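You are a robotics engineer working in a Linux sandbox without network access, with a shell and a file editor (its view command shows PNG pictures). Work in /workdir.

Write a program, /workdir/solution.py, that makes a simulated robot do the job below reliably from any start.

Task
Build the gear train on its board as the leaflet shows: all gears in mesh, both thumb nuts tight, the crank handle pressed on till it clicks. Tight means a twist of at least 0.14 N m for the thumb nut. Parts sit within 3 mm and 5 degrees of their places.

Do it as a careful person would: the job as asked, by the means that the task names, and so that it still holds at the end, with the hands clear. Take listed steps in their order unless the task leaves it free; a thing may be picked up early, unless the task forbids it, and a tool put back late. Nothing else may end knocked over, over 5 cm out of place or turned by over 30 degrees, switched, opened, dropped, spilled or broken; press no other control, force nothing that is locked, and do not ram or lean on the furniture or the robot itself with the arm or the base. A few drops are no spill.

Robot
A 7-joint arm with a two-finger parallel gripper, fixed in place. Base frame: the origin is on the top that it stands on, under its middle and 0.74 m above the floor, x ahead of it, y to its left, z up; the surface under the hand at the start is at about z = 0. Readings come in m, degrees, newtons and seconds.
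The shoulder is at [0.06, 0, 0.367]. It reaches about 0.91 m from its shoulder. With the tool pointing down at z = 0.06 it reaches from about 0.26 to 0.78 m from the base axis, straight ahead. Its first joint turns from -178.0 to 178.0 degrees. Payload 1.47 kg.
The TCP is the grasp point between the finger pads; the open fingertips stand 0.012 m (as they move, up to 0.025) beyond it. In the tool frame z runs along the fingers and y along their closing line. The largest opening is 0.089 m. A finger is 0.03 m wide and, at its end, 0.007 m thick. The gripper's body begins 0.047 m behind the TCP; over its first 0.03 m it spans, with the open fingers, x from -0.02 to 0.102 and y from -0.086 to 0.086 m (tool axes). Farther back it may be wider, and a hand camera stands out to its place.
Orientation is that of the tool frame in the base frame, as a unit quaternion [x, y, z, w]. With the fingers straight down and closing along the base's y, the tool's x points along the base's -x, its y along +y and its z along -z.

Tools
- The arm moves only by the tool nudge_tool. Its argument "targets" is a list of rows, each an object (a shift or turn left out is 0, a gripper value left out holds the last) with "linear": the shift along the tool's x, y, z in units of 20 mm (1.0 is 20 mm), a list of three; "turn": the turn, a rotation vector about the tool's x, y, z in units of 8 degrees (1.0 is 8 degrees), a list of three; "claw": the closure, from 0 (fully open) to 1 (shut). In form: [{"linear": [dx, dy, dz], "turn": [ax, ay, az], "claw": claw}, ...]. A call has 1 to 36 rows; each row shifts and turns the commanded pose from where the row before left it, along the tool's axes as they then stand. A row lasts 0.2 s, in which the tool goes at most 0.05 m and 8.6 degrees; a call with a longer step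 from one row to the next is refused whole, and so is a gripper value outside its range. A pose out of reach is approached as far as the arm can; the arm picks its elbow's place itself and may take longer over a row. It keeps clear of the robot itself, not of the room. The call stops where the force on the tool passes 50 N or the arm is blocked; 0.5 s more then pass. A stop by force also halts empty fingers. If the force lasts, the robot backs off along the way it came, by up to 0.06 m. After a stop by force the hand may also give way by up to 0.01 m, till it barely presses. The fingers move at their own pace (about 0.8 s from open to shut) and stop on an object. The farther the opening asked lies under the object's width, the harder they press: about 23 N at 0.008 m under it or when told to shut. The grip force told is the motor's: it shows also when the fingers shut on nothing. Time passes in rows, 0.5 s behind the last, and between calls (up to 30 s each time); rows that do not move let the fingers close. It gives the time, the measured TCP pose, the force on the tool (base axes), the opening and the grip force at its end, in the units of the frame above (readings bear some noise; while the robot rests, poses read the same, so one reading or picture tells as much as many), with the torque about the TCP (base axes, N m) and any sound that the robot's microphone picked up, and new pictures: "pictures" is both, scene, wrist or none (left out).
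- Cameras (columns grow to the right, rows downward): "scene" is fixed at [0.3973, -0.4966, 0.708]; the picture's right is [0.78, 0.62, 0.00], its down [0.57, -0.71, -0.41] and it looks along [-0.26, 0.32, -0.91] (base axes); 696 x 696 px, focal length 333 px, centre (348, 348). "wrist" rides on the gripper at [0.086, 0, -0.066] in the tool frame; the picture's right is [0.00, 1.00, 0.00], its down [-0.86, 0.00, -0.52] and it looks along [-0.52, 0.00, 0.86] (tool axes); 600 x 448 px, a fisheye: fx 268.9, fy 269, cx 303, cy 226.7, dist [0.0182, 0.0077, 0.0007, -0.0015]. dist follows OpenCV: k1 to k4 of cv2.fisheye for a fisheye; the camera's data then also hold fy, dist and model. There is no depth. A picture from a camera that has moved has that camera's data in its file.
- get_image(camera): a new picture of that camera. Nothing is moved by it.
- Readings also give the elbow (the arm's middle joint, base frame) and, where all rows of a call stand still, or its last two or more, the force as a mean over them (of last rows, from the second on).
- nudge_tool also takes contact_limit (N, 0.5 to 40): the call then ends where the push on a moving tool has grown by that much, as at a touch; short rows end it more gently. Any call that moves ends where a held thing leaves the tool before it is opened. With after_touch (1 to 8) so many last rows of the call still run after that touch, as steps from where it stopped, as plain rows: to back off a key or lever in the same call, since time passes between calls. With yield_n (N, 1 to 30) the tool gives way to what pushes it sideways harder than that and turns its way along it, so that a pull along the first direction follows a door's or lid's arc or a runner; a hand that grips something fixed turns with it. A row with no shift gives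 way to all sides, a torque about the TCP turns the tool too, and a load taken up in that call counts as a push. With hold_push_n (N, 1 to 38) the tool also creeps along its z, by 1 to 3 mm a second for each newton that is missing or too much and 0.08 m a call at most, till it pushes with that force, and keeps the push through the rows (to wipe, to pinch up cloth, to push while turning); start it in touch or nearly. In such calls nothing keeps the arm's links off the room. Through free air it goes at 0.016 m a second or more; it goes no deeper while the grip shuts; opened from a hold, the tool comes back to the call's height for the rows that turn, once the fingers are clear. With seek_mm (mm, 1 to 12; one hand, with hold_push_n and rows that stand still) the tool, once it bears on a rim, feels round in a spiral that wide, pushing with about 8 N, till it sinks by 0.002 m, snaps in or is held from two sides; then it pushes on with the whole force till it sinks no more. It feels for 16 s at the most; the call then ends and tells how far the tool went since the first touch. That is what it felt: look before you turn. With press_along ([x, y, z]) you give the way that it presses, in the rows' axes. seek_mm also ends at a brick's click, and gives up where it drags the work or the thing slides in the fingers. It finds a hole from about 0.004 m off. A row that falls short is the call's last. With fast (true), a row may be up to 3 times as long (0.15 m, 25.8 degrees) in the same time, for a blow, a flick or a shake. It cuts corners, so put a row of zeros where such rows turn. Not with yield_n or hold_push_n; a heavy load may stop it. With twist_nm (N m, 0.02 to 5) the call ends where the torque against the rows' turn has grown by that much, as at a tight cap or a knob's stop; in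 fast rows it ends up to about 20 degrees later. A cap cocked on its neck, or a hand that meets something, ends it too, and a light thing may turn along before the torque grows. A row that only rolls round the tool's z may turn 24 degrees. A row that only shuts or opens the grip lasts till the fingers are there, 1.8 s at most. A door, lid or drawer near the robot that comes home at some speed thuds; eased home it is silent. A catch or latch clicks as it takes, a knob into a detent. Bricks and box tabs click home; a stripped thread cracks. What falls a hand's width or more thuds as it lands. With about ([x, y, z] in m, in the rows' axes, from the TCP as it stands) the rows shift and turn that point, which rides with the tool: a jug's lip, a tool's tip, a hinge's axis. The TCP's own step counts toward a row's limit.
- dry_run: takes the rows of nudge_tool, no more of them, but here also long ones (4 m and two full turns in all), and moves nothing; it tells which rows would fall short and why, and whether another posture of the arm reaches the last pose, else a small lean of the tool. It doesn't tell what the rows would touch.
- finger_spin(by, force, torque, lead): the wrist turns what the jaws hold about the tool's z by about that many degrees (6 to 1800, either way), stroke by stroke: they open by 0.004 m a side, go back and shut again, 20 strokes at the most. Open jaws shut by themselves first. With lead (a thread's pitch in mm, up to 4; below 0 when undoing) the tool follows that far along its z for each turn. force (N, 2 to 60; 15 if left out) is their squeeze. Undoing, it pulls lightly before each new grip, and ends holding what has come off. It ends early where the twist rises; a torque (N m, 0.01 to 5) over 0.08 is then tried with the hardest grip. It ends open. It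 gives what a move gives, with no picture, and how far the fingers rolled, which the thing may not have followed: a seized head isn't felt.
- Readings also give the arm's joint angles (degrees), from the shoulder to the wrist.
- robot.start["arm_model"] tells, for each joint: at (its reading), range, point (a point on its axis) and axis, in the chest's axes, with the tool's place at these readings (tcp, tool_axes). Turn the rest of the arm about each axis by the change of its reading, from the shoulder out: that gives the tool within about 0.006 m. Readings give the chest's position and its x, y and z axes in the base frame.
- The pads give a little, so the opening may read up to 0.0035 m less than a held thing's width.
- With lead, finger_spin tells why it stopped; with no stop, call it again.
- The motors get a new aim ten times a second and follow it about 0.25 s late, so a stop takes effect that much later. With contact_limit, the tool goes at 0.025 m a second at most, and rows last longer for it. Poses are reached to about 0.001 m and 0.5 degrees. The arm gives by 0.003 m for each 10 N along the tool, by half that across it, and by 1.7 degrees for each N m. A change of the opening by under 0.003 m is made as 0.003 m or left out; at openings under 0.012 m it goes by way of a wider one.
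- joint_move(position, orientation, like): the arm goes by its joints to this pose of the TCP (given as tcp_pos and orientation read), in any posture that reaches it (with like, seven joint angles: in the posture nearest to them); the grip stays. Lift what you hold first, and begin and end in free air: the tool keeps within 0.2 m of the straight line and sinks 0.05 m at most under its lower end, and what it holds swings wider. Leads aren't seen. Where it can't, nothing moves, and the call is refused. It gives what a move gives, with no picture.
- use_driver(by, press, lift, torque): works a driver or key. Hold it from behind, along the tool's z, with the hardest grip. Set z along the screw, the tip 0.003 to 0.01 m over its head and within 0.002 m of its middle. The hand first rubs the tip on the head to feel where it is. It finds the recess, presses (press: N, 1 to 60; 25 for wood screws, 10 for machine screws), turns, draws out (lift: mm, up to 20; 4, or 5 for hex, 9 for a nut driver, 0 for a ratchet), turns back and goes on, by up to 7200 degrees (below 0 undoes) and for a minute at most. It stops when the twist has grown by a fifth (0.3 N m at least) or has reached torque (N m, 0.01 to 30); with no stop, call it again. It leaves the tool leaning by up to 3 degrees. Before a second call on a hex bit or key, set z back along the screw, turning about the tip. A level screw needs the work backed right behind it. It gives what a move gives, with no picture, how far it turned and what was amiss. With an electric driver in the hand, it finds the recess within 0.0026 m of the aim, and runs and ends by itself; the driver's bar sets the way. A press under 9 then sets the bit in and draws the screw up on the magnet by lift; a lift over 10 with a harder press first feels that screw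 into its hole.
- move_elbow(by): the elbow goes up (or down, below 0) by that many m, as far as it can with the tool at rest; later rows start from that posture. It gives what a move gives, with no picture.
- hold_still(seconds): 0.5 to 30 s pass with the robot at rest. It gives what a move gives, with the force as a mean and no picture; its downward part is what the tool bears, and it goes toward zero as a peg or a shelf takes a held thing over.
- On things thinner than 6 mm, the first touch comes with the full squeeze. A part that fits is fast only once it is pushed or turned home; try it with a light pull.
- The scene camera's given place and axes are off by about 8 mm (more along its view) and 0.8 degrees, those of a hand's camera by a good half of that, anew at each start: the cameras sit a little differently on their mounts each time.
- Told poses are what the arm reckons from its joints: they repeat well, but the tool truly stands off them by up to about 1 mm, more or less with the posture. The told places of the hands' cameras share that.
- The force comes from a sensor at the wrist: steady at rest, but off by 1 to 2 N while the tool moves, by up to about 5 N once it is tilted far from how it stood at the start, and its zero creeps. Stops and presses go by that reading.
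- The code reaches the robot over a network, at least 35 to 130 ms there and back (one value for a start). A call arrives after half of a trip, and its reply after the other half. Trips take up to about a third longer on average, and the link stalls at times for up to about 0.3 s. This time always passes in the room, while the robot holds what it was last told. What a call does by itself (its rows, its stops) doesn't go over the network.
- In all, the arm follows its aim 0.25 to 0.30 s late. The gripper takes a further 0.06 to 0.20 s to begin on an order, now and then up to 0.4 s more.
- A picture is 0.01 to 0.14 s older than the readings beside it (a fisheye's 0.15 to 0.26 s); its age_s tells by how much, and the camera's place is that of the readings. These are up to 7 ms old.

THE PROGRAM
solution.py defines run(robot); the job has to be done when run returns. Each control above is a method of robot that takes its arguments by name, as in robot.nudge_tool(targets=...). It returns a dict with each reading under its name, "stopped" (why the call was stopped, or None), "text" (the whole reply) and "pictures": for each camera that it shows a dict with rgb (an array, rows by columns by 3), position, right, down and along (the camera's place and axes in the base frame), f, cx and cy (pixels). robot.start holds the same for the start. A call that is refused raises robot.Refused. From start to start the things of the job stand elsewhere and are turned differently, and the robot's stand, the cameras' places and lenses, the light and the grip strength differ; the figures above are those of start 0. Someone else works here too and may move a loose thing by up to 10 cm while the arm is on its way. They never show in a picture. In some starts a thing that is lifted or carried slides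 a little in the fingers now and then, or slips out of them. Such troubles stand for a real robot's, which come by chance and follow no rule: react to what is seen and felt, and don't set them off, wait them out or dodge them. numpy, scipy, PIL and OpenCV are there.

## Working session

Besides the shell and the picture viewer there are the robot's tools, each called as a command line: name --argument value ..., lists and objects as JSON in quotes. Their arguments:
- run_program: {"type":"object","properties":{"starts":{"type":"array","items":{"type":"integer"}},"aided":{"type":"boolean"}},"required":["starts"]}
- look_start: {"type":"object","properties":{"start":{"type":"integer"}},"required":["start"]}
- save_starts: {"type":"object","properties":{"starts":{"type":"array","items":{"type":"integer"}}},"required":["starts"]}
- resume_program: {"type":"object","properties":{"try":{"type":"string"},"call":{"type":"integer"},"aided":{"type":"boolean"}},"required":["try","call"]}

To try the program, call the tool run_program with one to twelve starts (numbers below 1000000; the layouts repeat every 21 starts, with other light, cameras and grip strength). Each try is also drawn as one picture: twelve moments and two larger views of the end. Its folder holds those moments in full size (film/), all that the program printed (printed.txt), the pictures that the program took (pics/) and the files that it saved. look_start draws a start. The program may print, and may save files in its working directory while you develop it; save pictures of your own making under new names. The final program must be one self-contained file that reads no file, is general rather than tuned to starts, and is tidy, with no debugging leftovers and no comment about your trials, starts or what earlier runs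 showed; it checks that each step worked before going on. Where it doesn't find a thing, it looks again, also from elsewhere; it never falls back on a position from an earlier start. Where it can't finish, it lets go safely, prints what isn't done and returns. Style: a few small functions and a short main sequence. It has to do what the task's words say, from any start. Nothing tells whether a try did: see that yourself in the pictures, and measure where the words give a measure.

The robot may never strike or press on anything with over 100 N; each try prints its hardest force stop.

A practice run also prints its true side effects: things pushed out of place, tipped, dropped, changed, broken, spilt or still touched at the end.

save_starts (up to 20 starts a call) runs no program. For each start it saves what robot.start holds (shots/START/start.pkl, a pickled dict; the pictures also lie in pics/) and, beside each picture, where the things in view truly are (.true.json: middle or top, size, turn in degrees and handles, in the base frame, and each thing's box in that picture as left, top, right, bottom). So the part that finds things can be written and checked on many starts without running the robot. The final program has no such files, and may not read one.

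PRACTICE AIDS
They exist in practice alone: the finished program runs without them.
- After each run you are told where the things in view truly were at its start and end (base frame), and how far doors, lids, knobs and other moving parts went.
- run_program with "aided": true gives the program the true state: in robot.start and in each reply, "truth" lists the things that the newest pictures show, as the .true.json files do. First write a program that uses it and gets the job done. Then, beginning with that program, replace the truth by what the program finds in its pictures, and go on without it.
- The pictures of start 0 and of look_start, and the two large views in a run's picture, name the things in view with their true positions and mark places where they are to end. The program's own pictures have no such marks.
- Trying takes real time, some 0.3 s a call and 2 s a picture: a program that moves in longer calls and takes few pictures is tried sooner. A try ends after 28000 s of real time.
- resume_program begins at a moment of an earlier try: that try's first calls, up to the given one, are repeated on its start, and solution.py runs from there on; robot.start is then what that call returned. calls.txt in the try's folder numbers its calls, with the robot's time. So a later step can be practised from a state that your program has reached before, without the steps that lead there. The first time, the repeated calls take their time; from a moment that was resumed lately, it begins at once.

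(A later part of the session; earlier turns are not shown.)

```bash
cd /workdir; cat src/a_geo.py src/b_shapes.py src/c_cam.py src/d_arm.py src/e_parts.py
```

```text
"""Builds the gear train of the leaflet.  Lengths are in mm, angles in degrees, poses are 4x4."""
import collections
import contextlib
import functools
import itertools

import cv2
import numpy as np
from scipy.spatial.transform import Rotation


class Trouble(Exception):
    """A step did not work out."""


# ---------------------------------------------------------------- poses

def shift(x=0.0, y=0.0, z=0.0):
    pose = np.eye(4)
    pose[:3, 3] = x, y, z
    return pose


def turn(x=0.0, y=0.0, z=0.0):
    pose = np.eye(4)
    pose[:3, :3] = Rotation.from_rotvec([x, y, z], degrees=True).as_matrix()
    return pose


def motion(six):
    return shift(*six[:3]) @ turn(*six[3:6])


def rotvec(pose):
    return Rotation.from_matrix(pose[:3, :3]).as_rotvec(degrees=True)


def apply(pose, points):
    return np.asarray(points, float) @ pose[:3, :3].T + pose[:3, 3]


def heading(pose):
    return np.degrees(np.arctan2(pose[1, 0], pose[0, 0]))


def tilt(pose):
    return np.degrees(np.arccos(np.clip(pose[2, 2], -1, 1)))


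def wrap(angle, period=360.0):
    return (angle + period / 2) % period - period / 2


def downward(yaw, lean=0.0):
    """The tool pointing down, its camera side toward yaw; lean tips the wrist to that side."""
    return turn(z=yaw) @ turn(y=lean) @ turn(x=180)


inv = np.linalg.inv
norm = np.linalg.norm


# ---------------------------------------------------------------- shapes

def star(radii, x=0.0, repeat=1):
    """An outline from radii at even angles round (x, 0)."""
    r = np.tile(np.asarray(radii, float), repeat)
    a = np.linspace(0, 2 * np.pi, len(r), endpoint=False)
    return np.column_stack([x + r * np.cos(a), r * np.sin(a)])


def disc(radius, x=0.0):
    return star([radius], x, 48)


def hexagon(flats):
    return star([flats / np.sqrt(3)], 0, 6)


def oblong(x, y, length, width):
    return np.array([[-1, -1], [1, -1], [1, 1], [-1, 1]]) * [length / 2, width / 2] + [x, y]


def hull(points):
    return cv2.convexHull(np.float32(points[:, :2]))[:, 0]


def trace(outline, spacing, z):
    """Rows of point, tangent and outward normal along an outline at height z."""
    sides = np.roll(outline, -1, 0) - outline
    lengths = norm(sides, axis=1)
    along = np.arange(spacing / 2, lengths.sum(), spacing)
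    i = np.searchsorted(np.cumsum(lengths), along)
    tangent, zero = (sides / lengths[:, None])[i], np.zeros(len(i))
    point = outline[i] + tangent * (along - (np.cumsum(lengths) - lengths)[i])[:, None]
    return np.column_stack([point, zero + z, tangent, zero, tangent[:, ::-1] * [1, -1], zero])


class Shape:
    """Upright prisms (outline, foot, top) with holes (outline, top) through them; crown is the one that tells its turn."""
    CELL = 0.25

    def __init__(self, *solids, holes=(), crown=None):
        self.crown = crown and Shape(solids[crown])
        self.solids, self.holes, corners = solids, holes, np.vstack([solid[0] for solid in solids])
        self.low, self.top = corners.min(0) - 3, max([solid[2] for solid in solids] + [hole[1] for hole in holes])
        self.middle = np.r_[(corners.min(0) + corners.max(0)) / 2, self.top / 2]
        self.radius, self.width = norm(corners - self.middle[:2], axis=1).max(), np.ptp(corners[:, 1])

    def heights(self):
        heights = np.zeros((2 * (self.middle[:2] - self.low) / self.CELL).astype(int)[::-1], np.float32)
        for outline, top in [solid[::2] for solid in self.solids] + [(hole[0], 0) for hole in self.holes]:
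            cv2.fillPoly(heights, [np.int32((outline - self.low) / self.CELL * 16)], top, shift=4)
        return heights

    def rims(self):
        rims = [trace(outline, 1.2, z) * np.repeat([1, 1, -1], 3) for outline, top in self.holes for z in (0, top)]
        for outline, foot, top in self.solids:
            for z, level in ((foot, foot + 0.1), (top, top - 0.1)):
                rim = trace(outline, 1.2, z)
                rims.append(rim[self.height(rim[:, :3] + 0.6 * rim[:, 6:]) < level])
        return np.vstack(rims)

    def height(self, points):
        i = np.clip(np.int32((points[..., :2] - self.low) / self.CELL + 0.5), 0, np.array(self.heights.shape[::-1]) - 1)
        return self.heights[i[..., 1], i[..., 0]]

    def edges(self, eye):
        """Points and tangents of the edges that are seen from eye (all in the shape's frame)."""
        edges = [self.rims]
        for outline, foot, top in self.solids:
            sides = np.roll(outline, -1, 0) - outline
            out = sides[:, ::-1] * [1, -1] / norm(sides, axis=1)[:, None]
            facing = ((eye[:2] - outline) * out).sum(1) > 0
            for i in np.flatnonzero((facing != np.roll(facing, 1)) & (norm(sides, axis=1) < 12)):
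                edges += [[[*outline[i], z, 0, 0, 1, *(out[i] + out[i - 1]) / 2, 0]]
                          for z in np.arange(foot + 1.5, top - 1, 1.5)]
        point, tangent, out = np.split(np.vstack(edges), 3, axis=1)
        ray = (eye - point) / norm(eye - point, axis=1)[:, None]
        path = point + 0.45 * out + ray * np.linspace(0.05, 1, 32)[:, None, None] ** 2 * (self.top + self.radius)
        hidden = ((path[..., 2] < self.height(path)) & (path[..., 2] > 0)).any(0)
        return point[~hidden], tangent[~hidden]

    def corners(self, pose):
        """The corners of each prism, at a pose."""
        return [apply(pose, np.vstack([np.insert(outline, 2, z, axis=1) for z in (foot, top)]))
                for outline, foot, top in self.solids]

    def shadow(self, pose, eye):
        """Outlines on the table behind the shape, as seen from eye."""
        return [hull(eye[:2] + (points - eye)[:, :2] * eye[2] / np.maximum(eye[2] - points[:, 2:], 20))
                for points in self.corners(pose)]


def wheel(teeth, root, tip, foot_width, tip_width):
    half = np.arcsin(np.array([-foot_width / root, -tip_width / tip, tip_width / tip, foot_width / root]) / 2)
    angles = (np.arange(teeth)[:, None] * 2 * np.pi / teeth + half).ravel()
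    return np.tile([root, tip, tip, root], teeth)[:, None] * np.column_stack([np.cos(angles), np.sin(angles)])


def tube(height):
    return Shape((disc(9.75), 0.25, height - 0.25), holes=[(disc(4.3), height - 0.25)])


BOARD_TOP, PITCH, SHAFT_TOPS = 18.0, 52.5, (76.0, 89.0, 76.0, 89.0, 76.0)
SLAB = oblong(0.25, 1.2, 338, 120.4)
LABELS = oblong(-141.15, 0, 20.2, 12.3), oblong(0, -52.9, 130.3, 12.3), oblong(134.95, -52.9, 26.4, 12.4)
MARKS = np.vstack([trace(SLAB, 6, BOARD_TOP)] + [trace(label, 2.5, BOARD_TOP) for label in LABELS])
BOARD = Shape((SLAB, 0, BOARD_TOP), *[(disc(4, (i - 2) * PITCH), BOARD_TOP, top) for i, top in enumerate(SHAFT_TOPS)])
FACE = Shape((oblong(0.25, 1.2, 332, 114), BOARD_TOP, BOARD_TOP))
FITTINGS = Shape(*BOARD.solids[1:], *[(disc(11, (i - 2) * PITCH), BOARD_TOP, 21) for i in range(5)],
                 *[(label, BOARD_TOP, BOARD_TOP) for label in LABELS])
PLATE_TOP = 101.0
PLATE = Shape((oblong(-7, 50, 270, 344), 70, PLATE_TOP), (disc(102), 0, PLATE_TOP + 1), (disc(84, 60), PLATE_TOP, 400))
LEAFLET = Shape(*[(oblong(0, (y + 198) / 2, 423, 198 - y), 0, (y + 9) * 1.66) for y in range(-3, 150, 4)])
WALL = Shape((oblong(0, 520, 3000, 220), 0, 2000))
LARGE, SMALL = wheel(30, 34.4, 39.7, 4.6, 1.0), wheel(12, 11.9, 17.1, 3.6, 1.0)
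DOUBLE = Shape((LARGE, 0.5, 9), (disc(34.3), 9, 10), (SMALL, 10, 21), (disc(11.8), 21, 22), holes=[(disc(4.05), 22)],
               crown=2)
OUTPUT = Shape((LARGE, 0.5, 9), (disc(34.3), 9, 10), (disc(9.9), 10, 12), (hexagon(15.5), 12, 23),
               holes=[(disc(4.05), 24)], crown=3)
PINION = Shape((SMALL, 0.5, 10), (disc(11.8), 10, 11), (disc(10), 11, 47), (hexagon(15.5), 47, 57),
               holes=[(disc(4.05), 58)], crown=3)
HANDLE = Shape((disc(8.25), 0.3, 25.7))
BAR = Shape(*[(oblong(x, 0, 40, 16), 0, 9.6) for x in (-PITCH / 2, PITCH / 2)],
            *[(disc(11, x), 0, 9.6) for x in (-PITCH, 0, PITCH)], holes=[(disc(4.3, x), 9.6) for x in (-PITCH, 0, PITCH)])
NUT = Shape((star(13.05 + np.cos(np.arange(8) * np.pi / 4), 0, 6), 0, 14), holes=[(disc(4.1), 14)])
NUT.rims = np.vstack([NUT.rims, trace(disc(6.63), 1.0, 14.05)])  # its brass insert
CRANK = Shape((disc(12.4), 0, 9.8), (oblong(19.5, 0, 17, 14), 0, 9.8), (disc(7.7, 28), 0, 9.8), (disc(3.2, 28), 9.8, 21),
              holes=[(hexagon(16), 9.8)])
WINDER = Shape(*CRANK.solids[:3], (disc(8.25, 28), 10, 35.6), holes=CRANK.holes)  # the crank with its handle on
POINTER = Shape((disc(12.4), 0, 9.6), (np.array([[10, -7.2], [37, -0.5], [37, 0.5], [10, 7.2]]), 0, 9.6),
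                holes=[(hexagon(16), 9.6)])


# ---------------------------------------------------------------- pictures

CAMERA = np.array([86.0, 0.0, -66.0])


def fingertip(opening):
    """How far the fingertips stand beyond the TCP."""
    return np.sqrt(55.0 ** 2 - (opening / 2 - 8.9) ** 2) - 30.0


def hand_boxes(opening):
    """Boxes (low corner, high corner) round the fingers and the gripper's body, in the tool frame."""
    half, tip = opening / 2, fingertip(opening)
    finger = [((-15.5, half, tip - 22), (15.5, half + 7.5, tip)),
              ((-15.5, half, tip - 42), (15.5, half + 13, tip - 17)),
              ((-17, half + 3, tip - 58), (17, half + 30, tip - 40)),
              ((-17, 8, -65), (17, half + 42, tip - 50))]
    other = [((a[0], -b[1], a[2]), (b[0], -a[1], b[2])) for a, b in finger]
    return np.array(finger + other + [((-26, -45, -75), (26, 45, -47)), ((-38, -60, -150), (38, 60, -75))])


class View:
    """A picture with the pose of its camera; mount corrects the told pose."""

    def __init__(self, picture, mount=np.zeros(6), tool=None, opening=0.0):
        self.lens, self.tool, self.opening = picture, tool, opening
        self.rgb = cv2.GaussianBlur(picture["rgb"].astype(np.float32), (0, 0), 0.7)
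        self.told = shift(*np.multiply(picture["position"], 1000))
        axes = np.column_stack([picture[k] for k in ("right", "down", "along")])
        self.told[:3, :3] = Rotation.from_matrix(axes).as_matrix()
        self.pose = self.told @ motion(mount)

    def project(self, points, pose=None):
        lens = self.lens
        x, y, z = np.moveaxis(apply(inv(self.pose if pose is None else pose), points), -1, 0)
        if lens.get("model") == "fisheye":
            r = np.hypot(x, y) + 1e-9
            t = np.arctan2(r, z)
            scale = t * np.polyval([*lens["dist"][::-1], 1], np.minimum(t, 1.5) ** 2) / r
        else:
            scale = 1 / np.maximum(z, 1e-3)
        return np.stack([lens["cx"] + lens["f"] * x * scale,
                         lens["cy"] + lens.get("fy", lens["f"]) * y * scale], -1)

    def sample(self, pixels):
        return cv2.remap(self.rgb, pixels.astype(np.float32), None, cv2.INTER_LINEAR)

    def shows(self, points, margin=0.5):
        """Which points lie in the picture and are not behind the hand."""
        uv = self.project(points)
        size = np.array(self.rgb.shape[1::-1])
        seen = ((uv > 4) & (uv < size - 5)).all(-1)
        if self.tool is None:
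            return seen
        seen &= norm(uv - [self.lens["cx"], self.lens["cy"]], axis=-1) < 285
        eye = apply(inv(self.tool), self.pose[:3, 3])
        ray = apply(inv(self.tool), points) - eye + 1e-9
        for low, high in hand_boxes(self.opening):
            a, b = (low - margin - eye) / ray, (high + margin - eye) / ray
            enter, leave = np.minimum(a, b).max(-1), np.maximum(a, b).min(-1)
            seen &= (enter > leave) | (enter > 1) | (leave < 0)
        return seen

    def match(self, points, tangents, reach):
        """The nearest strong colour edge across each model edge: pixel, normal and weight."""
        uv = self.project(points)
        normal = (self.project(points + 0.1 * tangents) - uv)[:, ::-1] * [-1, 1]
        normal /= norm(normal, axis=1)[:, None] + 1e-12
        offsets = np.arange(-reach - 1, reach + 1.01, 0.25)
        colours = self.sample(uv[:, None] + offsets[:, None] * normal[:, None])
        slope = norm(colours[:, 4:] - colours[:, :-4], axis=-1) / np.sqrt(colours.mean((1, 2)) + 10)[:, None]
        before, peak, after, offsets = slope[:, :-2], slope[:, 1:-1], slope[:, 2:], offsets[3:-3]
        score = peak * ((peak >= before) & (peak > after)) * np.exp(-0.7 * (offsets / reach) ** 2)
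        best = np.arange(len(uv)), score.argmax(1)
        a, b, c = before[best], peak[best], after[best]
        found = offsets[best[1]] + np.clip(0.125 * (a - c) / (a - 2 * b + c - 1e-9), -0.2, 0.2)
        return uv + found[:, None] * normal, normal, np.clip(b - 0.35, 0, 1) * (score[best] > 0)


def fit(model, spread, reaches):
    """Fits model edges to the pictures.

    model(x) lists (view, camera pose, thing's pose, edges function); x has the prior 0 +- spread.
    Returns x and the share of the edges that was found."""
    spread = np.asarray(spread, float)
    x = np.zeros(len(spread))
    for reach in reaches:
        found = []
        for view, camera, thing, edges in model(x):
            placed = view.pose @ inv(camera) @ thing
            points, tangents = edges(apply(inv(thing), camera[:3, 3]))
            seen = view.shows(apply(placed, points))
            points = np.vstack([points[seen], points[:1]])
            tangents = np.vstack([tangents[seen], tangents[:1]])
            found.append((points, *view.match(apply(placed, points), tangents @ placed[:3, :3].T, reach)))

        def misses(y):
            return np.concatenate([((view.project(apply(thing, points), camera) - uv) * normal).sum(1)
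                                   for (view, camera, thing, _), (points, uv, normal, _) in zip(model(y), found)])

        strength, miss = np.concatenate([f[3] for f in found]), misses(x)
        slopes = np.column_stack([(misses(x + 0.01 * d) - miss) / 0.01 for d in np.diag(spread)])
        step = np.zeros(len(x))
        for _ in range(8):
            weight = strength / (1 + ((miss + slopes @ step) / (0.25 * reach)) ** 2)
            step = -np.linalg.solve(slopes.T * weight @ slopes + np.eye(len(x)),
                                    slopes.T @ (weight * miss) + x / np.maximum(spread, 1e-9))
        x = x + step * spread
    return x, np.mean((np.abs(miss + slopes @ step) < 0.7) & (strength > 0.2))


def board_edges(eye):
    return MARKS[:, :3], MARKS[:, 3:6]




# ---------------------------------------------------------------- the arm

SHOULDER = np.array([60.0, 0.0, 367.0])
LIMITS = np.array([[-165, -80, -60, 36, -100, -88, -163], [165, 112, 60, 180, 100, 170, 163]])


def polar(pose):
    """Distance and direction of a pose from the arm's first axis."""
    x, y = pose[:2, 3] - SHOULDER[:2]
    return np.hypot(x, y), np.degrees(np.arctan2(y, x))


def postures(pose):
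    """All joint angles that reach a pose, at steps of the last joint."""
    def about(axis, angles):
        return Rotation.from_rotvec(np.multiply.outer(angles, np.eye(3)[axis])).as_matrix()

    upper, fore = np.array([52.5, 0, 293.0]), np.array([77.5, 0, 342.5])
    q7 = np.radians(np.arange(-163, 163.1, 1.0))
    wrist = pose[:3, :3] @ np.diag([-1, -1, 1]) @ about(2, -q7)
    v = (SHOULDER - pose[:3, 3]) @ wrist + [-76, 0, 247]
    cosine = ((v ** 2).sum(1) - upper @ upper - fore @ fore) / (2 * norm(upper) * norm(fore))
    q4 = np.arccos(np.clip(cosine, -1, 1)) + np.arctan2(*upper[::2]) + np.arctan2(*fore[::2])
    u = about(1, -q4) @ -upper - fore * [-1, 1, 1]
    sine, found = -v[:, 1] / u[:, 0], []
    for q5 in (np.arcsin(np.clip(sine, -1, 1)), np.pi - np.arcsin(np.clip(sine, -1, 1))):
        q6 = np.arctan2(u[:, 0] * np.cos(q5), u[:, 2]) - np.arctan2(v[:, 0], v[:, 2])
        m = wrist @ about(1, -q6) @ about(2, -q5) @ about(1, -q4)
        for s in (1, -1):
            q = [np.arctan2(s * m[:, 1, 2], s * m[:, 0, 2]), s * np.arccos(np.clip(m[:, 2, 2], -1, 1)),
                 np.arctan2(s * m[:, 2, 1], -s * m[:, 2, 0]), q4, q5, q6, q7]
            found.append(wrap(np.degrees(np.column_stack(q)))[(abs(cosine) < 1) & (abs(sine) < 1)])
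    found = np.vstack(found)
    found[:, [0, 2]] += (found[:, 2] * (abs(found[:, 1]) < 2))[:, None] * [1, -1]  # both turn about the same axis
    return found[((found >= LIMITS[0]) & (found <= LIMITS[1])).all(1)]


def usual(pose):
    """The joint angles with the elbow most nearly upright, or None where the pose is out of reach."""
    return min(postures(pose), key=lambda joints: abs(joints[2]), default=None)


def between(start, end, step=45.0, angle=8.0):
    """Poses on the straight way from start to end."""
    way, spin = end[:3, 3] - start[:3, 3], rotvec(inv(start) @ end)
    count = int(max(norm(way) / step, norm(spin) / angle) + 0.999) or 1
    return [shift(*way * i / count) @ start @ turn(*spin * i / count) for i in range(1, count + 1)]


def across(start, end):
    """Poses from start to end on a way that keeps off the robot's column and within the wrist's roll."""
    def split(pose):
        side = np.cross([0, 0, -1], pose[:3, 2])
        lean = side / (norm(side) + 1e-12) * (180 - tilt(pose))
        return np.r_[pose[:3, 3], lean, wrap(heading(turn(*-lean) @ pose) - polar(pose)[1]), polar(pose)[0]]

    a, b, fine = split(start), split(end), []
    for t in np.linspace(0, 1, 121):
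        x, y, z, *lean, roll, distance = a + t * (b - a)
        radius, azimuth = polar(shift(x, y))
        radius = max(radius, min(235, distance + 300 * t * (1 - t)))
        fine.append(shift(SHOULDER[0], 0, z) @ turn(z=azimuth) @ shift(radius) @ turn(z=-azimuth) @ turn(*lean)
                    @ downward(azimuth + roll))
    poses = [start]
    for pose, following in zip(fine, fine[1:]):
        step = inv(poses[-1]) @ following
        if norm(step[:3, 3]) > 40 or norm(rotvec(step)) > 8.3:
            poses.append(pose)
    return poses + [end]


def rows(start, poses):
    steps = [inv(a) @ b for a, b in zip([start, *poses], poses)]
    return [{"linear": (step[:3, 3] / 20).tolist(), "turn": (rotvec(step) / 8).tolist()} for step in steps]


class Arm:
    """The robot with its latest readings; goal is the pose that it was last told."""

    def __init__(self, robot):
        self.robot, self.mount, self.held, self.clicked = robot, np.zeros(6), None, False
        self.read(robot.start)
        self.goal = self.pose

    def read(self, reply):
        self.reply = reply
        self.pose = shift(*np.multiply(reply["tcp_pos"], 1000))
        self.pose[:3, :3] = Rotation.from_quat(reply["orientation"]).as_matrix()
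        self.opening, self.joints = 1000 * reply["grip_width"], np.array(reply["joint angles"])
        self.clicked |= any(sound in str(reply.get("heard")) for sound in ("snap", "click"))
        if 'heard' in reply['text']: say(self, '    HEARD %r' % reply.get('heard')) if hasattr(self, 'goal') else 0  # DEV

    def follow(self, poses, opening=None, **options):
        """Runs through the poses, a row each; tells whether it got to the end."""
        targets = rows(self.goal, [p for a, b in zip([self.goal, *poses], poses) for p in between(a, b, 49, 8.5)])
        if opening is not None:
            targets[0]["claw"] = float(np.clip(1 - opening / 89, 0, 1))
        for i in range(0, len(targets), 36):
            self.read(self.robot.nudge_tool(targets=targets[i:i + 36], **options))
            if self.reply["stopped"] or "out of reach" in self.reply["text"]:
                self.goal = self.pose
                return False
        self.goal = poses[-1]
        return True

    def move(self, pose, step=45.0, **options):
        return self.follow(between(self.goal, pose, step), **options)

    def rise(self, by, step=45.0, **options):
        return self.move(shift(z=by) @ self.goal, step, **options)

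    def settle(self, pose):
        """Makes up for what the arm is off a pose nearby."""
        for _ in range(3):
            error = pose @ inv(self.pose)
            if norm(pose[:3, 3] - self.pose[:3, 3]) > 0.25 or norm(rotvec(error)) > 0.4:
                self.move(error @ self.goal, 6)

    def grip(self, opening):
        self.follow([self.goal], opening)

    def look(self):
        self.follow([self.goal] * 2, pictures="wrist")
        return View(self.reply["pictures"]["wrist"], self.mount, self.pose, self.opening)

    def can(self, poses):
        """Whether the arm gets through the poses without falling short."""
        poses = poses[::-(len(poses) // 36 + 1)][::-1]
        return "would fall short" not in self.robot.dry_run(targets=rows(self.goal, poses))["text"]

    def unwind(self, pose):
        """Goes to a pose by the joints, into the usual posture."""
        with contextlib.suppress(self.robot.Refused):
            self.read(self.robot.joint_move(position=(pose[:3, 3] / 1000).tolist(), like=usual(pose).tolist(),
                                            orientation=Rotation.from_matrix(pose[:3, :3]).as_quat().tolist()))
            self.goal = self.pose if self.reply["stopped"] else pose




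# ---------------------------------------------------------------- parts and surroundings

# The jaws close to width at x, with the fingertips down to floor and the hand at one of the yaws.
Hold = collections.namedtuple("Hold", "width floor yaws x", defaults=(range(0, 360, 15), 0.0))
# A way to rest: the part's pose in a frame on the table, the turn after which it looks the same, its holds.
Rest = collections.namedtuple("Rest", "pose period holds")
SIXTHS, ALONG = range(0, 360, 60), (0, 180)
ASKEW = [yaw + off for yaw in ALONG for off in (0, -10, 10)]
CROSSWISE = [yaw + 90 for yaw in ASKEW]


class Kind:
    """A kind of part.  It is fitted by its first hold; one with a girth can also lie, its foot toward x."""

    def __init__(self, name, colour, shape, period, *holds, girth=None, slope=0.0):
        self.name, self.colour, self.shape = name, colour, shape
        self.rests = [Rest(np.eye(4), period, holds)]
        if girth:
            pose = shift(z=girth / 2 + 0.32 * slope) @ turn(y=-90 - slope) @ shift(z=-shape.top / 2)
            spots = [min(shape.top / 2 - room, 0) for room in (15, 23)] if shape.top > 20 else [0]
            self.rests.append(Rest(pose, 360, [Hold(girth, 1.5, ALONG, x) for x in spots]
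                                   + [Hold(girth, 1.5, ASKEW), Hold(shape.top + 0.4 * slope, 1.5, CROSSWISE)]))


KINDS = {kind.name: kind for kind in (
    Kind("short spacer", "white", tube(11.5), 15, Hold(20, 1.5), girth=20),
    Kind("medium spacer", "teal", tube(23), 15, Hold(20, 9), girth=20),
    Kind("long spacer", "grey", tube(34.5), 15, Hold(20, 18), girth=20),
    Kind("handle", "yellow", HANDLE, 15, Hold(17, 12), girth=17),
    Kind("pinion", "yellow", PINION, 60, Hold(15.5, 48, SIXTHS), Hold(20, 34), girth=20, slope=10),
    *[Kind(colour + " gear", colour, DOUBLE, 60, Hold(33.3, 11.5, range(15, 360, 30)))
      for colour in ("blue", "red", "green")],
    Kind("output gear", "orange", OUTPUT, 60, Hold(15.5, 13.5, SIXTHS), Hold(17.5, 13.5)),
    Kind("bridge bar", "white", BAR, 180, Hold(22, 1.5, ALONG), *[Hold(22, 1.5, ASKEW, x) for x in (0, -PITCH, PITCH)]),
    Kind("thumb nut", "black", NUT, 60, Hold(25.5, 2.5, SIXTHS), Hold(27, 2.5), girth=25.5),
    Kind("crank", "red", CRANK, 360, Hold(25, 1.5, ALONG), Hold(48, 1.5, CROSSWISE, 11.6),
         Hold(6.4, 11.5, x=28)),
    Kind("crank with handle", "red", WINDER, 360, Hold(25, 1.5, ALONG), Hold(17, 22, x=28)),
    Kind("pointer", "blue", POINTER, 360, Hold(25, 1.5, ALONG),
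         Hold(25, 1.5, [yaw + off for yaw in ASKEW for off in (-14, 14)]), Hold(49, 1.5, CROSSWISE, 12)))}


class Part:
    def __init__(self, kind, frame, lying=False, score=0.0):
        self.kind, self.frame, self.lying, self.score = kind, frame, lying, score
        self.rest = kind.rests[lying]

    @property
    def pose(self):
        return self.frame @ self.rest.pose

    @property
    def middle(self):
        return apply(self.pose, self.kind.shape.middle)


def skin(low, high, step):
    """Points on the faces of a box."""
    grid = np.stack(np.meshgrid(*[np.linspace(a, b, int((b - a) / step) + 2) for a, b in zip(low, high)]), -1)
    return grid[((grid == low) | (grid == high)).any(-1)]


@functools.lru_cache
def hand_points(opening, margin):
    """Points on the hand, its camera and the wrist, grown by a margin except toward the gap between the fingers."""
    wide = [((64, -22, -100), (106, 22, -45)), ((26, -15, -150), (70, 15, -80)),
            ((-72, -35, -165), (-38, 35, -95)), ((-52, -52, -300), (52, 52, -150))]
    return np.vstack([skin(low - [margin, margin * (low[1] < 0), 0], high + [margin, margin * (high[1] > 0), 0],
                           5 if high[2] > -48 else 12) for low, high in np.vstack([hand_boxes(opening), wide])])


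def forearm_points(pose, joints):
    """Points on the underside of the wrist and the forearm."""
    wrist = pose @ turn(z=180 - joints[6]) @ shift(76, 0, -247) @ turn(y=-joints[5])
    ball = np.vstack([np.insert(disc(radius)[::4], 2, z, axis=1) for radius, z in ((60, -12), (45, -42), (20, -58))])
    return (apply(wrist, np.outer(np.linspace(0, -340, 12), [0, 0, 1]))[:, None] + ball).reshape(-1, 3)


class Scene:
    """What stands on the table, as a map of heights."""
    CELL, LOW, SIZE = 2.0, np.array([-400.0, -1100.0]), (1100, 750)

    def __init__(self, board, wood=None):
        self.board, self.wood, self.loose, self.built, self.barred = board, wood, [], [], []
        self.bare, self.handle_on, self.fallen = np.zeros(self.SIZE, bool), False, None
        self.leaflets = [board @ shift(x, 185) for x in (-55, 55)]  # where it may be, until it has been measured

    def shaft(self, index, z=0.0):
        return self.board @ shift((index - 2) * PITCH, 0, z)

    def home(self):
        """A pose in free air, high over the board."""
        azimuth = polar(self.board)[1]
        return shift(SHOULDER[0], 0, 290) @ turn(z=azimuth) @ shift(310) @ downward(0)

    def heights(self):
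        grid = np.zeros(self.SIZE, np.float32)
        things = [(PLATE, np.eye(4)), (BOARD, self.board), (WALL, self.board)] + [(LEAFLET, pose) for pose in self.leaflets]
        things += [(part.kind.shape, part.pose) for part in self.loose + self.built]
        prisms = [points for shape, pose in things for points in shape.corners(pose)]
        for points in sorted(prisms, key=lambda points: points[:, 2].max()):
            cells = np.round((hull(points) - self.LOW) / self.CELL * 16).astype(np.int32)
            cv2.fillConvexPoly(grid, cells, points[:, 2].max(), shift=4)
        return grid

    def gap(self, grid, pose, points, tuck=0.0):
        """The least height of the points, at a pose, over what is under them; up to tuck they fit under the plate."""
        points = apply(pose, points)
        floor = grid[self.cells(points)]
        return (points[:, 2] - floor * ((floor != PLATE_TOP) | (points[:, 2] > tuck))).min()

    def arm_gap(self, grid, pose, joints):
        """The same for the forearm; the robot keeps clear of its own column."""
        points = forearm_points(pose, joints)
        return self.gap(grid, np.eye(4), points[norm(points[:, :2] - SHOULDER[:2], axis=1) > 88])

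    def cells(self, points):
        i = np.clip(np.round((points[:, :2] - self.LOW) / self.CELL).astype(int), 0, np.array(self.SIZE[::-1]) - 1)
        return i[:, 1], i[:, 0]
```

```bash
cd /workdir; cat src/f_moves.py src/g_find.py src/h_detect.py
```

```text
# ---------------------------------------------------------------- getting about

def strain(scene, grid, pose):
    """How far the elbow has to swing aside for a pose; infinite where it is out of reach or the forearm lacks room."""
    barred = any(norm(pose[:2, 3] - other[:2, 3]) < 30 and norm(rotvec(inv(other) @ pose)) < 25 for other in scene.barred)
    joints = None if barred or abs(wrap(heading(pose) - polar(pose)[1])) > 152 else usual(pose)
    return np.inf if joints is None or scene.arm_gap(grid, pose, joints) < 0 else abs(joints[2])


def route(arm, scene, target, opening, load=None, margin=12):
    """A way to a pose that stays low but clears everything; load is points carried with the hand."""
    grid, points = scene.heights(), hand_points(round(opening), margin)
    grid[grid == PLATE.top] = PLATE_TOP  # the column is passed by, not flown over
    if norm(target[:2, 3] - arm.goal[:2, 3]) > 40:
        grid = np.maximum(grid, max([part.pose[2, 3] + part.kind.shape.top for part in scene.loose], default=60))
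    if load is not None:
        points = np.vstack([points] + [load + [x, y, 0] for x in (-margin, margin) for y in (-margin, margin)])
    ends = [shift(z=min(arm.goal[2, 3], target[2, 3]) - pose[2, 3]) @ pose for pose in (arm.goal, target)]
    way = across(*ends)
    lifts = np.array([margin - min(scene.gap(grid, pose, points) for pose in between(a, b, 12) + [a])
                      for a, b in zip(way, way[1:])])
    lifts = np.maximum(np.r_[lifts, target[2, 3] - ends[1][2, 3]], np.r_[arm.goal[2, 3] - ends[0][2, 3], lifts])
    for i, pose in enumerate(way):
        joints = usual(shift(z=lifts[i]) @ pose)
        if joints is not None:
            lifts[i] += max(margin - scene.arm_gap(grid, shift(z=lifts[i]) @ pose, joints), 0)
    lifts = (lifts - 22.0 * abs(np.subtract.outer(*[np.arange(len(way))] * 2))).max(1).clip(0)
    if lifts.max() > 300:
        return None
    way = [shift(z=lift) @ pose for lift, pose in zip(lifts, way)]
    return between(arm.goal, way[0], 30) + way + [way[-1]] * 2 + between(way[-1], target, 30)


def travel(arm, scene, target, opening=None, load=None, then=()):
    """Goes to a pose, from a posture that also allows the poses that are to follow."""
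    width = max(arm.opening, opening or 0)
    contorted = np.abs(arm.joints[[2, 4]]).max() > 95 and norm(target[:2, 3] - arm.goal[:2, 3]) > 60
    poses = route(arm, scene, target, width, load)
    if poses is not None and (contorted or not arm.can([*poses, *then])):
        home = scene.home()
        print('  unwind', arm.joints, contorted)  # DEV
        way = route(arm, scene, home, width, load)
        arm.follow(way if way and arm.can(way) else between(arm.goal, shift(z=home[2, 3] - arm.goal[2, 3]) @ arm.goal))
        arm.unwind(home)
        poses = route(arm, scene, target, width, load)
        if poses is not None and not arm.can([*poses, *then]):
            print('  cannot', arm.robot.dry_run(targets=rows(arm.goal, [*poses, *then][::-2][::-1]))['text'][:300])  # DEV
            poses = None
    if poses is None or not arm.follow(poses, opening):
        if arm.held:
            arm.held.check(arm)
        scene.barred.append(target)
        raise Trouble("the way is barred")
    joints = usual(target)
    if joints is not None and abs(arm.joints[2]) > abs(joints[2]) + 20:
        before = arm.joints  # DEV
        arm.read(arm.robot.move_elbow(by=0.25))
        print('    elbow', before.round(), arm.joints.round(), (inv(target) @ arm.pose)[:3, 3])  # DEV


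def viewpoints(scene, point, distance, toward, leaning):
    """Poses that show the point, if possible with the camera toward a direction and the hand leaning so far."""
    grid, azimuth = scene.heights(), polar(shift(*point))[1]
    wanted = 0 if toward is None else wrap(toward - azimuth)
    choices = itertools.product(range(-45, 30, 10), range(-180, 180, 20), (0, 40, 80))
    for lean, roll, back in sorted(choices, key=lambda c: abs(c[0] - leaning) + abs(c[1]) / (5 if toward is None else 1) + c[2]):
        eye = CAMERA + (distance + back) * np.array([-0.4, 0, 0.917])
        pose = shift(*point) @ downward(azimuth + wanted + roll, lean) @ shift(*-eye)
        if (polar(pose)[0] > 170 and scene.gap(grid, pose, np.linspace(CAMERA, eye, 30)[:-7]) > 0
                and scene.gap(grid, pose, hand_points(89, 12)) > 13 and strain(scene, grid, pose) < 15):
            yield pose


def view_of(arm, scene, point, distance, toward=None, leaning=-3):
    for pose in itertools.islice(viewpoints(scene, point, distance, toward, leaning), 4):
        with contextlib.suppress(Trouble):
            travel(arm, scene, pose, 89)
            return arm.look()
    return None




# ---------------------------------------------------------------- finding the board

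def plan_view(view, frame, low, high, cell):
    """The picture laid onto the plane of frame: colours, what is seen, and the points."""
    x, y = np.meshgrid(np.arange(low[0], high[0], cell), np.arange(low[1], high[1], cell))
    points = apply(frame, np.dstack([x, y, 0 * x]))
    seen = view.shows(points[::3, ::3], 3) & (apply(inv(view.pose), points[::3, ::3])[..., 2] > 0)
    return view.sample(view.project(points)), np.kron(seen, np.ones((3, 3), bool))[:len(x), :len(x[0])], points


def spot_board(views):
    """Poses at which the pictures show a grey slab with wood around it; the best first."""
    layers = []
    for view in views:
        colours, seen, points = plan_view(view, shift(z=BOARD_TOP), (-50, -800), (850, 800), 5)
        warmth = np.log((colours[..., 0] + 3) / (colours[..., 2] + 3))
        wood = np.percentile(warmth[seen & (colours.sum(-1) > 120)], 88)
        layers.append([seen & (warmth < wood - 0.35), seen & (abs(warmth - wood) < 0.25), seen])
    grey, wooden, count = np.sum(layers, 0, np.float32)
    grey, wooden = grey / count.clip(1), wooden / count.clip(1)
    x, y = np.meshgrid(*[np.arange(-42, 43) * 5.0] * 2)
    best, yaws = np.zeros_like(grey), np.zeros_like(grey)
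    for yaw in range(-180, 0, 3):
        c, s = np.cos(np.radians(yaw)), np.sin(np.radians(yaw))
        beyond = np.maximum(abs(c * x + s * y) - 169, abs(c * y - s * x) - 60)
        rim, ring = np.float32((beyond < 0) & (beyond > -20)), np.float32((beyond > 0) & (beyond < 25))
        score = cv2.filter2D(grey, -1, rim / rim.sum()) * cv2.filter2D(wooden, -1, ring / ring.sum())
        yaws[score > best], best = yaw, np.maximum(best, score)
    best[(points[..., 0] < 80) | (norm(points[..., :2], axis=-1) > 700)] = 0
    while best.max() > 0.2:
        i = np.unravel_index(best.argmax(), best.shape)
        pose = shift(*points[i][:2]) @ turn(z=yaws[i])
        print('spot', best[i], pose[:2, 3], heading(pose))  # DEV
        yield pose if apply(inv(pose), SHOULDER)[1] < 0 else pose @ turn(z=180)
        best[norm(points - points[i], axis=-1) < 200] = 0


def look_round(arm, board):
    """Pictures from all sides of the place where the board is thought to be."""
    scene, (distance, azimuth) = Scene(board), polar(board)
    views = []
    for roll, height, lean in ((-120, 190, 0), (-60, 230, 0), (0, 170, 0), (0, 230, -20), (60, 230, 0), (120, 190, 0)):
        spot = shift(SHOULDER[0]) @ turn(z=azimuth) @ shift(max(distance, 270 - 3 * lean), 0, height)
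        with contextlib.suppress(Trouble):
            travel(arm, scene, spot @ downward(roll, lean), 89)
            views.append(arm.look())
    return views


def calibrate(views):
    """Fits the board's pose together with the camera's mount; None where the pictures do not show the board."""
    for guess in itertools.islice(spot_board(views), 2):
        x, share = fit(lambda x: [(v, v.told @ motion(x[:6]), guess @ motion(x[6:]), board_edges) for v in views],
                       [6, 6, 8, 0.7, 0.7, 0.7, 8, 8, 0, 0, 0, 2], [14, 12, 10, 8, 6, 4, 3, 2, 1.5, 1.5])
        print('calibrate', round(share, 2), x, (guess @ motion(x[6:]))[:2, 3], heading(guess @ motion(x[6:])))  # DEV
        if share > 0.65:
            return guess @ motion(x[6:]), x[:6]
    return None


def find_board(arm):
    """The board's pose and the pictures that it was found in."""
    for guess in itertools.islice(spot_board([View(arm.robot.start["pictures"]["scene"])]), 3):
        views = look_round(arm, guess)
        found = calibrate(views) if len(views) > 2 else None
        if found:
            board, arm.mount = found
            for i, v in enumerate(views): v.pose = v.told @ motion(arm.mount); keep(v, f'cal{i}')  # DEV
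            return board, [View(view.lens, arm.mount, view.tool, view.opening) for view in views]
    raise Trouble("the board was not found")


# ---------------------------------------------------------------- finding the parts

# Colours as log(red / green), log(blue / green) and log brightness, all less those of the table's wood.
TINTS = {"yellow": (0, -1.05, 0.05), "orange": (0.75, -0.33, 0.3), "red": (0.92, 0, 0), "blue": (-0.45, 1.0, -0.1),
         "teal": (-0.87, 0.23, -0.2), "green": (-1.05, -0.2, -0.13),
         "white": (-0.15, 0.23, 0.18), "grey": (-0.13, 0.23, -0.25), "black": (-0.08, 0.13, -0.75)}
FAMILIES = {("wood",): (0, 0), ("white", "grey", "black"): (-0.13, 0.2), ("yellow",): (0, -0.7),
            ("red", "orange"): (0.6, -0.1), ("blue",): (-0.3, 0.8), ("teal", "green"): (-0.6, 0.03)}


def family_of(colour):
    return [colour in colours for colours in FAMILIES].index(True)


def tint(colours):
    red, green, blue = np.moveaxis(np.log(colours + 8), -1, 0)
    return np.stack([red - green, blue - green, np.maximum(np.maximum(red, green), blue)], -1)


def wood_tint(board, views):
    ring = apply(board, trace(oblong(0, 0, 400, 180), 4, 0)[:, :3])
    return np.median(np.vstack([tint(v.sample(v.project(ring)[None]))[0][v.shows(ring)] for v in views]), axis=0)


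class Plan:
    """A picture laid onto the table, with each cell put into a family of colours."""
    CELL, REACH = 1.25, 260

    def __init__(self, scene, view):
        self.eye, self.low = view.pose[:3, 3], view.pose[:2, 3] + 100 * view.pose[:2, 2] - self.REACH
        colours, self.seen, self.points = plan_view(view, np.eye(4), self.low, self.low + 2 * self.REACH, self.CELL)
        self.tints = tint(colours) - np.float32(scene.wood)
        self.family = np.argmin([norm(self.tints[..., :2] - np.float32(hue), axis=-1) for hue in FAMILIES.values()], 0)
        wood = np.float32(self.seen & (self.family == 0))
        self.tints[..., 2] -= cv2.blur(self.tints[..., 2] * wood, (51, 51)) / (cv2.blur(wood, (51, 51)) + 1e-3)
        self.family[(self.family == 0) & (self.tints[..., 2] < -0.7)] = family_of("black")
        if scene.handle_on:  # the handle counts as a piece of the crank
            yellow = self.family == family_of("yellow")
            self.family[yellow], self.tints[yellow] = family_of("red"), TINTS["red"]
        self.seen &= norm(self.points[..., :2] - self.eye[:2], axis=-1) < 1.4 * self.eye[2]
        self.seen[[0, -1]] = self.seen[:, [0, -1]] = False

    def mask(self, shape, pose, grow=0):
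        """The cells that a shape hides."""
        mask = np.zeros(self.seen.shape, np.uint8)
        for outline in shape.shadow(pose, self.eye):
            cv2.fillConvexPoly(mask, np.int32((outline - self.low) / self.CELL * 16), 1, shift=4)
        return cv2.dilate(mask, np.ones((2 * grow + 1,) * 2)) > 0

    def sample(self, image, points):
        """The values of an image of cells at which rows of points are seen."""
        rays = points - self.eye
        cells = (self.eye[:2] - rays[..., :2] * self.eye[2] / rays[..., 2:].clip(max=-1) - self.low) / self.CELL
        return cv2.remap(np.float32(image), np.float32(cells), None, cv2.INTER_NEAREST)

    def vacant(self, part):
        """Whether bare table is seen in a part's place."""
        shape = part.kind.shape
        points = apply(part.pose, shape.middle + 0.8 * (shape.rims[:, :3] - shape.middle))
        return self.sample(self.seen & (self.family == 0), points[None]).mean() >= 0.6

    def blobs(self, family, known):
        """Outlines of the patches of a family of colours."""
        mask = cv2.morphologyEx(np.uint8(known & (self.family == family)), cv2.MORPH_CLOSE, np.ones((3, 3)))
        outlines = cv2.findContours(mask, cv2.RETR_CCOMP, cv2.CHAIN_APPROX_NONE)[0]
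        cv2.fillPoly(mask, [o for o in outlines if 0 < cv2.contourArea(o, True) * self.CELL ** 2 < 450], 1)
        mask = cv2.morphologyEx(mask, cv2.MORPH_OPEN, np.ones((3, 3)))
        outlines = cv2.findContours(mask, cv2.RETR_CCOMP, cv2.CHAIN_APPROX_NONE)[0]
        return [o for o in outlines if -12000 < cv2.contourArea(o, True) * self.CELL ** 2 < -150]

    def match(self, outline, known, part):
        """Slides a part to where its silhouette best covers a patch, and scores the overlap."""
        corner = outline.mean((0, 1)).round() - 80
        centre = self.low + (corner + 80) * self.CELL
        for _ in range(2):
            outlines = part.kind.shape.shadow(part.pose, self.eye)
            points = np.vstack(outlines)
            off = centre - (points.min(0) + points.max(0)) / 2
            part.frame = shift(*off * (1 - part.middle[2] / self.eye[2])) @ part.frame
        blob, stencil = np.zeros((160, 160), np.float32), np.zeros((132, 132), np.float32)
        cv2.fillPoly(blob, [np.int32(outline - corner)], 1)
        for points in outlines:
            cv2.fillConvexPoly(stencil, np.int32(((points + off - self.low) / self.CELL - corner - 14) * 16), 1, shift=4)
        window = cv2.warpAffine(known, np.c_[np.eye(2), -corner], (160, 160))
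        both, shown = (cv2.matchTemplate(image, stencil, cv2.TM_CCORR) for image in (blob * window, window))
        overlap = both / ((blob * window).sum() + (shown + stencil.sum()) / 2 - both + 1)
        y, x = np.unravel_index(overlap.argmax(), overlap.shape)
        part.frame = shift(*np.array([x - 14, y - 14]) * self.CELL * (1 - part.middle[2] / self.eye[2])) @ part.frame
        part.score = overlap.max()
        return part


def identify(scene, plan, known, outline, colours):
    """The part that best explains a patch."""
    blob = cv2.fillPoly(np.zeros(known.shape, np.uint8), [outline], 1)
    tints = plan.tints[blob > 0]
    seen = np.r_[np.median(tints[:, :2], axis=0), np.percentile(tints[:, 2], 65)]
    spot = plan.points[blob > 0].mean(0)
    rim, ring = (cv2.dilate(blob, np.ones((size, size))) > blob for size in (5, 13))
    if (abs(apply(inv(scene.board), spot)[:2]) < SLAB.max(0)).all():
        spot[2] = BOARD_TOP
    elif (ring * known * (plan.family == 0)).sum() < 0.55 * (ring * known).sum():
        return None
    mixed = 1 - np.isin(plan.family[blob > 0], (0, family_of(colours[0]))).mean()
    flaw, parts = 0.7 * (1 - known[rim].mean()) + 1.5 * max(mixed - 0.22, 0), []
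    for kind in KINDS.values():
        if kind.colour not in colours or kind.shape is (CRANK if scene.handle_on else WINDER):
            continue
        miss = norm((seen - TINTS[kind.colour]) * [1, 1, 1 if "grey" in colours else 0.3])
        for lying, rest in enumerate(kind.rests):
            part = Part(kind, shift(*spot), lying)
            if 0.35 * plan.mask(kind.shape, part.pose).sum() < blob.sum() < 2 * plan.mask(kind.shape, part.pose).sum():
                for yaw in range(0, rest.period, 15 if rest.period > 60 else 60):
                    parts.append(plan.match(outline, known, Part(kind, shift(*spot) @ turn(z=yaw), lying)))
                    parts[-1].score -= flaw + 0.4 * max(miss - 0.15, 0) + 0.06 * (lying != (kind.name == "handle"))
                    parts[-1].seen = seen  # DEV
    return max(parts, key=lambda part: part.score, default=None)


def detect(scene, plan):
    """The loose parts that a picture shows."""
    known = plan.seen & ~plan.mask(PLATE, np.eye(4), 2)
    if len(scene.leaflets) == 1:
        known &= ~plan.mask(LEAFLET, scene.leaflets[0])
    for part in scene.built:
        known &= ~plan.mask(part.kind.shape, part.pose, 3)
    parts = []
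    for family, colours in list(enumerate(FAMILIES))[1:]:
        here = np.float32(known & ~plan.mask(BOARD, scene.board, 2) if "grey" in colours else known)
        parts += [identify(scene, plan, here, outline, colours) for outline in plan.blobs(family, here > 0)]
    return [part for part in parts if part and part.score > 0.5]


def observe(scene, view):
    """Brings the list of loose parts up to date with a picture."""
    plan = Plan(scene, view)
    scene.bare[scene.cells(plan.points[plan.seen & (plan.family == 0)])] = True
    found = detect(scene, plan)
    for part in found:
        part.score -= norm(part.middle - plan.eye) / 2000
    parts = found + [part for part in scene.loose if not plan.vacant(part)]
    scene.loose = []
    for part in sorted(parts, key=lambda part: -part.score):
        if all(norm(part.middle - other.middle) > other.kind.shape.width / 2 + 8
               or (part.kind is not other.kind and part.score > max(other.score - 0.1, 0.5)) for other in scene.loose):
            scene.loose.append(part)
    return found


def survey(arm, scene, kind=None):
    """Looks the table over, from where the hand is; with a kind, only till one of them is seen."""
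    grid = scene.heights()
    spots = apply(scene.board, [(x, y, 0) for x in range(-570, 601, 90) for y in range(-300, 331, 90)])
    spots = spots[(grid[scene.cells(spots)] < 60) & (spots[:, 0] > -40) & (norm(spots - SHOULDER, axis=1) < 920)]
    while len(spots) and not any(part.kind is kind and part.score > 0.45 for part in scene.loose):
        nearest = norm(spots - arm.pose[:3, 3], axis=1).argmin()
        aim = (spots[nearest] + spots[norm(spots - spots[nearest], axis=1) < 200].mean(0)) / 2
        view, spots = view_of(arm, scene, aim, 270), np.delete(spots, nearest, 0)
        if view:
            keep(view, 's')  # DEV
            observe(scene, view)
            around = spots[:, None] + np.insert(disc(55)[::6], 2, 0, axis=1)
            spots = spots[~(view.shows(around).all(1) & (norm(spots - view.pose[:3, 3], axis=1) < 330))]


def find_leaflet(scene):
    """Fits the leaflet's footprint to the place behind the board where no bare table was seen."""
    x, y = np.meshgrid(np.arange(-224, 225, 2.0), np.arange(-14, 160, 2.0))
    outside = np.float32(np.maximum(abs(x) - 210, -y) > 0)
    inside = np.float32(np.maximum(abs(x) - 210, -y) > -14) - outside
    x, y = np.meshgrid(np.arange(-334, 335, 2.0), np.arange(-114, 200, 2.0))
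    results = []
    for frame in (scene.board @ shift(0, 222) @ turn(z=yaw) for yaw in range(-20, 21)):
        bare = np.float32(scene.bare[scene.cells(apply(frame, np.c_[x.ravel(), y.ravel(), 0 * x.ravel()]))])
        score = cv2.matchTemplate(bare.reshape(x.shape), outside / outside.sum() - inside / inside.sum(), cv2.TM_CCORR)
        _, most, _, (column, row) = cv2.minMaxLoc(score)
        results.append((most, frame @ shift(2 * column - 110, 2 * row - 100)))
    score, pose = best(results)
    print('leaflet', score, (inv(scene.board) @ pose)[:2, 3], heading(inv(scene.board) @ pose))  # DEV
    if score > 0.4:
        scene.leaflets = [pose]


def look_over(arm):
    """Finds the board, the loose parts and the leaflet."""
    board, views = find_board(arm)
    scene = Scene(board, wood_tint(board, views))
    for view in views:
        observe(scene, view)
    survey(arm, scene)
    find_leaflet(scene)
    return scene


# ---------------------------------------------------------------- measuring

def refine(view, shape, base, tail, spread, reaches=(6, 4, 3, 2, 1.5), give=0.25):
    """Moves base so that the shape at base @ tail fits the picture; gives the share that fits and the new base.

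    Blur and chamfers change how large a thing looks, so the fit may swell the shape by about give."""
    def model(x):
        swell = shift(*shape.middle) @ np.diag([1 + (x[6] - 0.08) / shape.radius] * 3 + [1]) @ shift(*-shape.middle)
        return [(view, view.pose, base @ motion(x) @ tail @ swell, shape.edges)]

    x, share = fit(model, [*spread, give], reaches)
    refine.swell = x[6]  # DEV
    return share, base @ motion(x)


def best(results):
    return max(results, key=lambda result: result[0])


def measure(view, part, slack, rise, turned=60):
    """Fits a resting part to a picture; it may be off by slack sideways, by rise in height, and turned."""
    def merit(result):
        crown = refine(view, shape.crown, result[1], tail, [0.2, 0.2, 0.1, 0, 0, 0], [1.5, 1.5])[0] if shape.crown else 0
        return result[0] + crown / 2

    shape, tail, period = part.kind.shape, part.rest.pose, part.rest.period
    share, frame = refine(view, shape, part.frame, tail, [slack, slack, rise, 0, 0, 8 * (period > 60)])
    spread = [slack / 6, slack / 6, rise / 4, 0, 0, 3 * (period > 15)]
    if period == 60:
        frame = max((refine(view, shape, frame @ turn(z=yaw), tail, spread, [2, 1.5])
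                     for yaw in range(1 - turned // 2, turned // 2, 4)), key=merit)[1]
    share, part.frame = refine(view, shape, frame, tail, spread, [2, 1.5])
    return share


def board_in(view, scene):
    """The small move that takes the board to where this picture shows it."""
    x, share = fit(lambda x: [(view, view.pose, scene.board @ motion(x), board_edges)], [1, 1, 0.5, 0, 0, 0.2], [4, 3, 2, 1.5])
    print('    board', round(share, 2), x[:3])  # DEV
    return scene.board @ motion(x) @ inv(scene.board) if share > 0.25 else np.eye(4)


def hole_shows(view, handle, height):
    """Whether the handle's end at that height has a dark middle."""
    rings = [np.insert(disc(radius), 2, height, axis=1) for radius in (0.5, 1.5, 2.5, 5.5)]
    light = view.sample(view.project(apply(handle.pose, rings)))[..., :2].mean(-1)
    middle, rim = light[:3].min(), np.percentile(light[3], 30)
    print('    hole', height, middle / rim)  # DEV
    return middle < 0.8 * rim


def orient(arm, scene, handle):
    """Turns the frame of a lying handle so that its foot has the hole; tells whether a standing one is upside down."""
    if not handle.lying:
        view = arm.look()
        return measure(view, handle, 1, 0.5) > 0.3 and hole_shows(view, handle, HANDLE.top)
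    for _ in range(2):
        view = view_of(arm, scene, handle.middle, 170, heading(handle.frame), 25)
        if view and measure(view, handle, 1, 0.5) > 0.3 and apply(inv(handle.frame), view.pose[:3, 3])[0] > 70:
            keep(view, 'hole', handle)  # DEV
            handle.frame = handle.frame @ turn(z=0 if hole_shows(view, handle, 0) else 180)
            return False
        handle.frame = handle.frame @ turn(z=180)
    raise Trouble("the ends of the handle cannot be seen")


def locate(arm, scene, kind):
    """Finds a loose part of a kind and measures it from close by."""
    lost = None
    for attempt in range(6):
        if not any(part.kind is kind for part in scene.loose):
            survey(arm, scene, kind)
        guess = max((part for part in scene.loose if part.kind is kind), default=None,
                    key=lambda part: min(part.score, 0.5) - polar(part.frame)[0] / 1e4)
        if guess is None:
            break
        view = view_of(arm, scene, guess.middle, 170, polar(guess.frame)[1] + 110 * wrap(attempt, 3) if attempt else None)
        for part in observe(scene, view) if view else ():
            if part.kind is kind and norm(part.middle - guess.middle) < 30:
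                share = measure(view, part, 3, 0.2)
                print('  located', kind.name, part.lying, 'score %.2f share %.2f' % (part.score, share), part.middle, heading(part.frame))  # DEV
                keep(view, 'near', part)  # DEV
                if share > 0.35:
                    return part
        for part in scene.loose:
            if part.kind is kind and norm(part.middle - guess.middle) < 30:
                part.score, lost = part.score - 0.15, part
        scene.loose = [part for part in scene.loose if part.score > 0.25]
    scene.fallen = lost or Part(kind, scene.shaft(np.random.randint(5)))
    raise Trouble(f"no {kind.name} was found")
```

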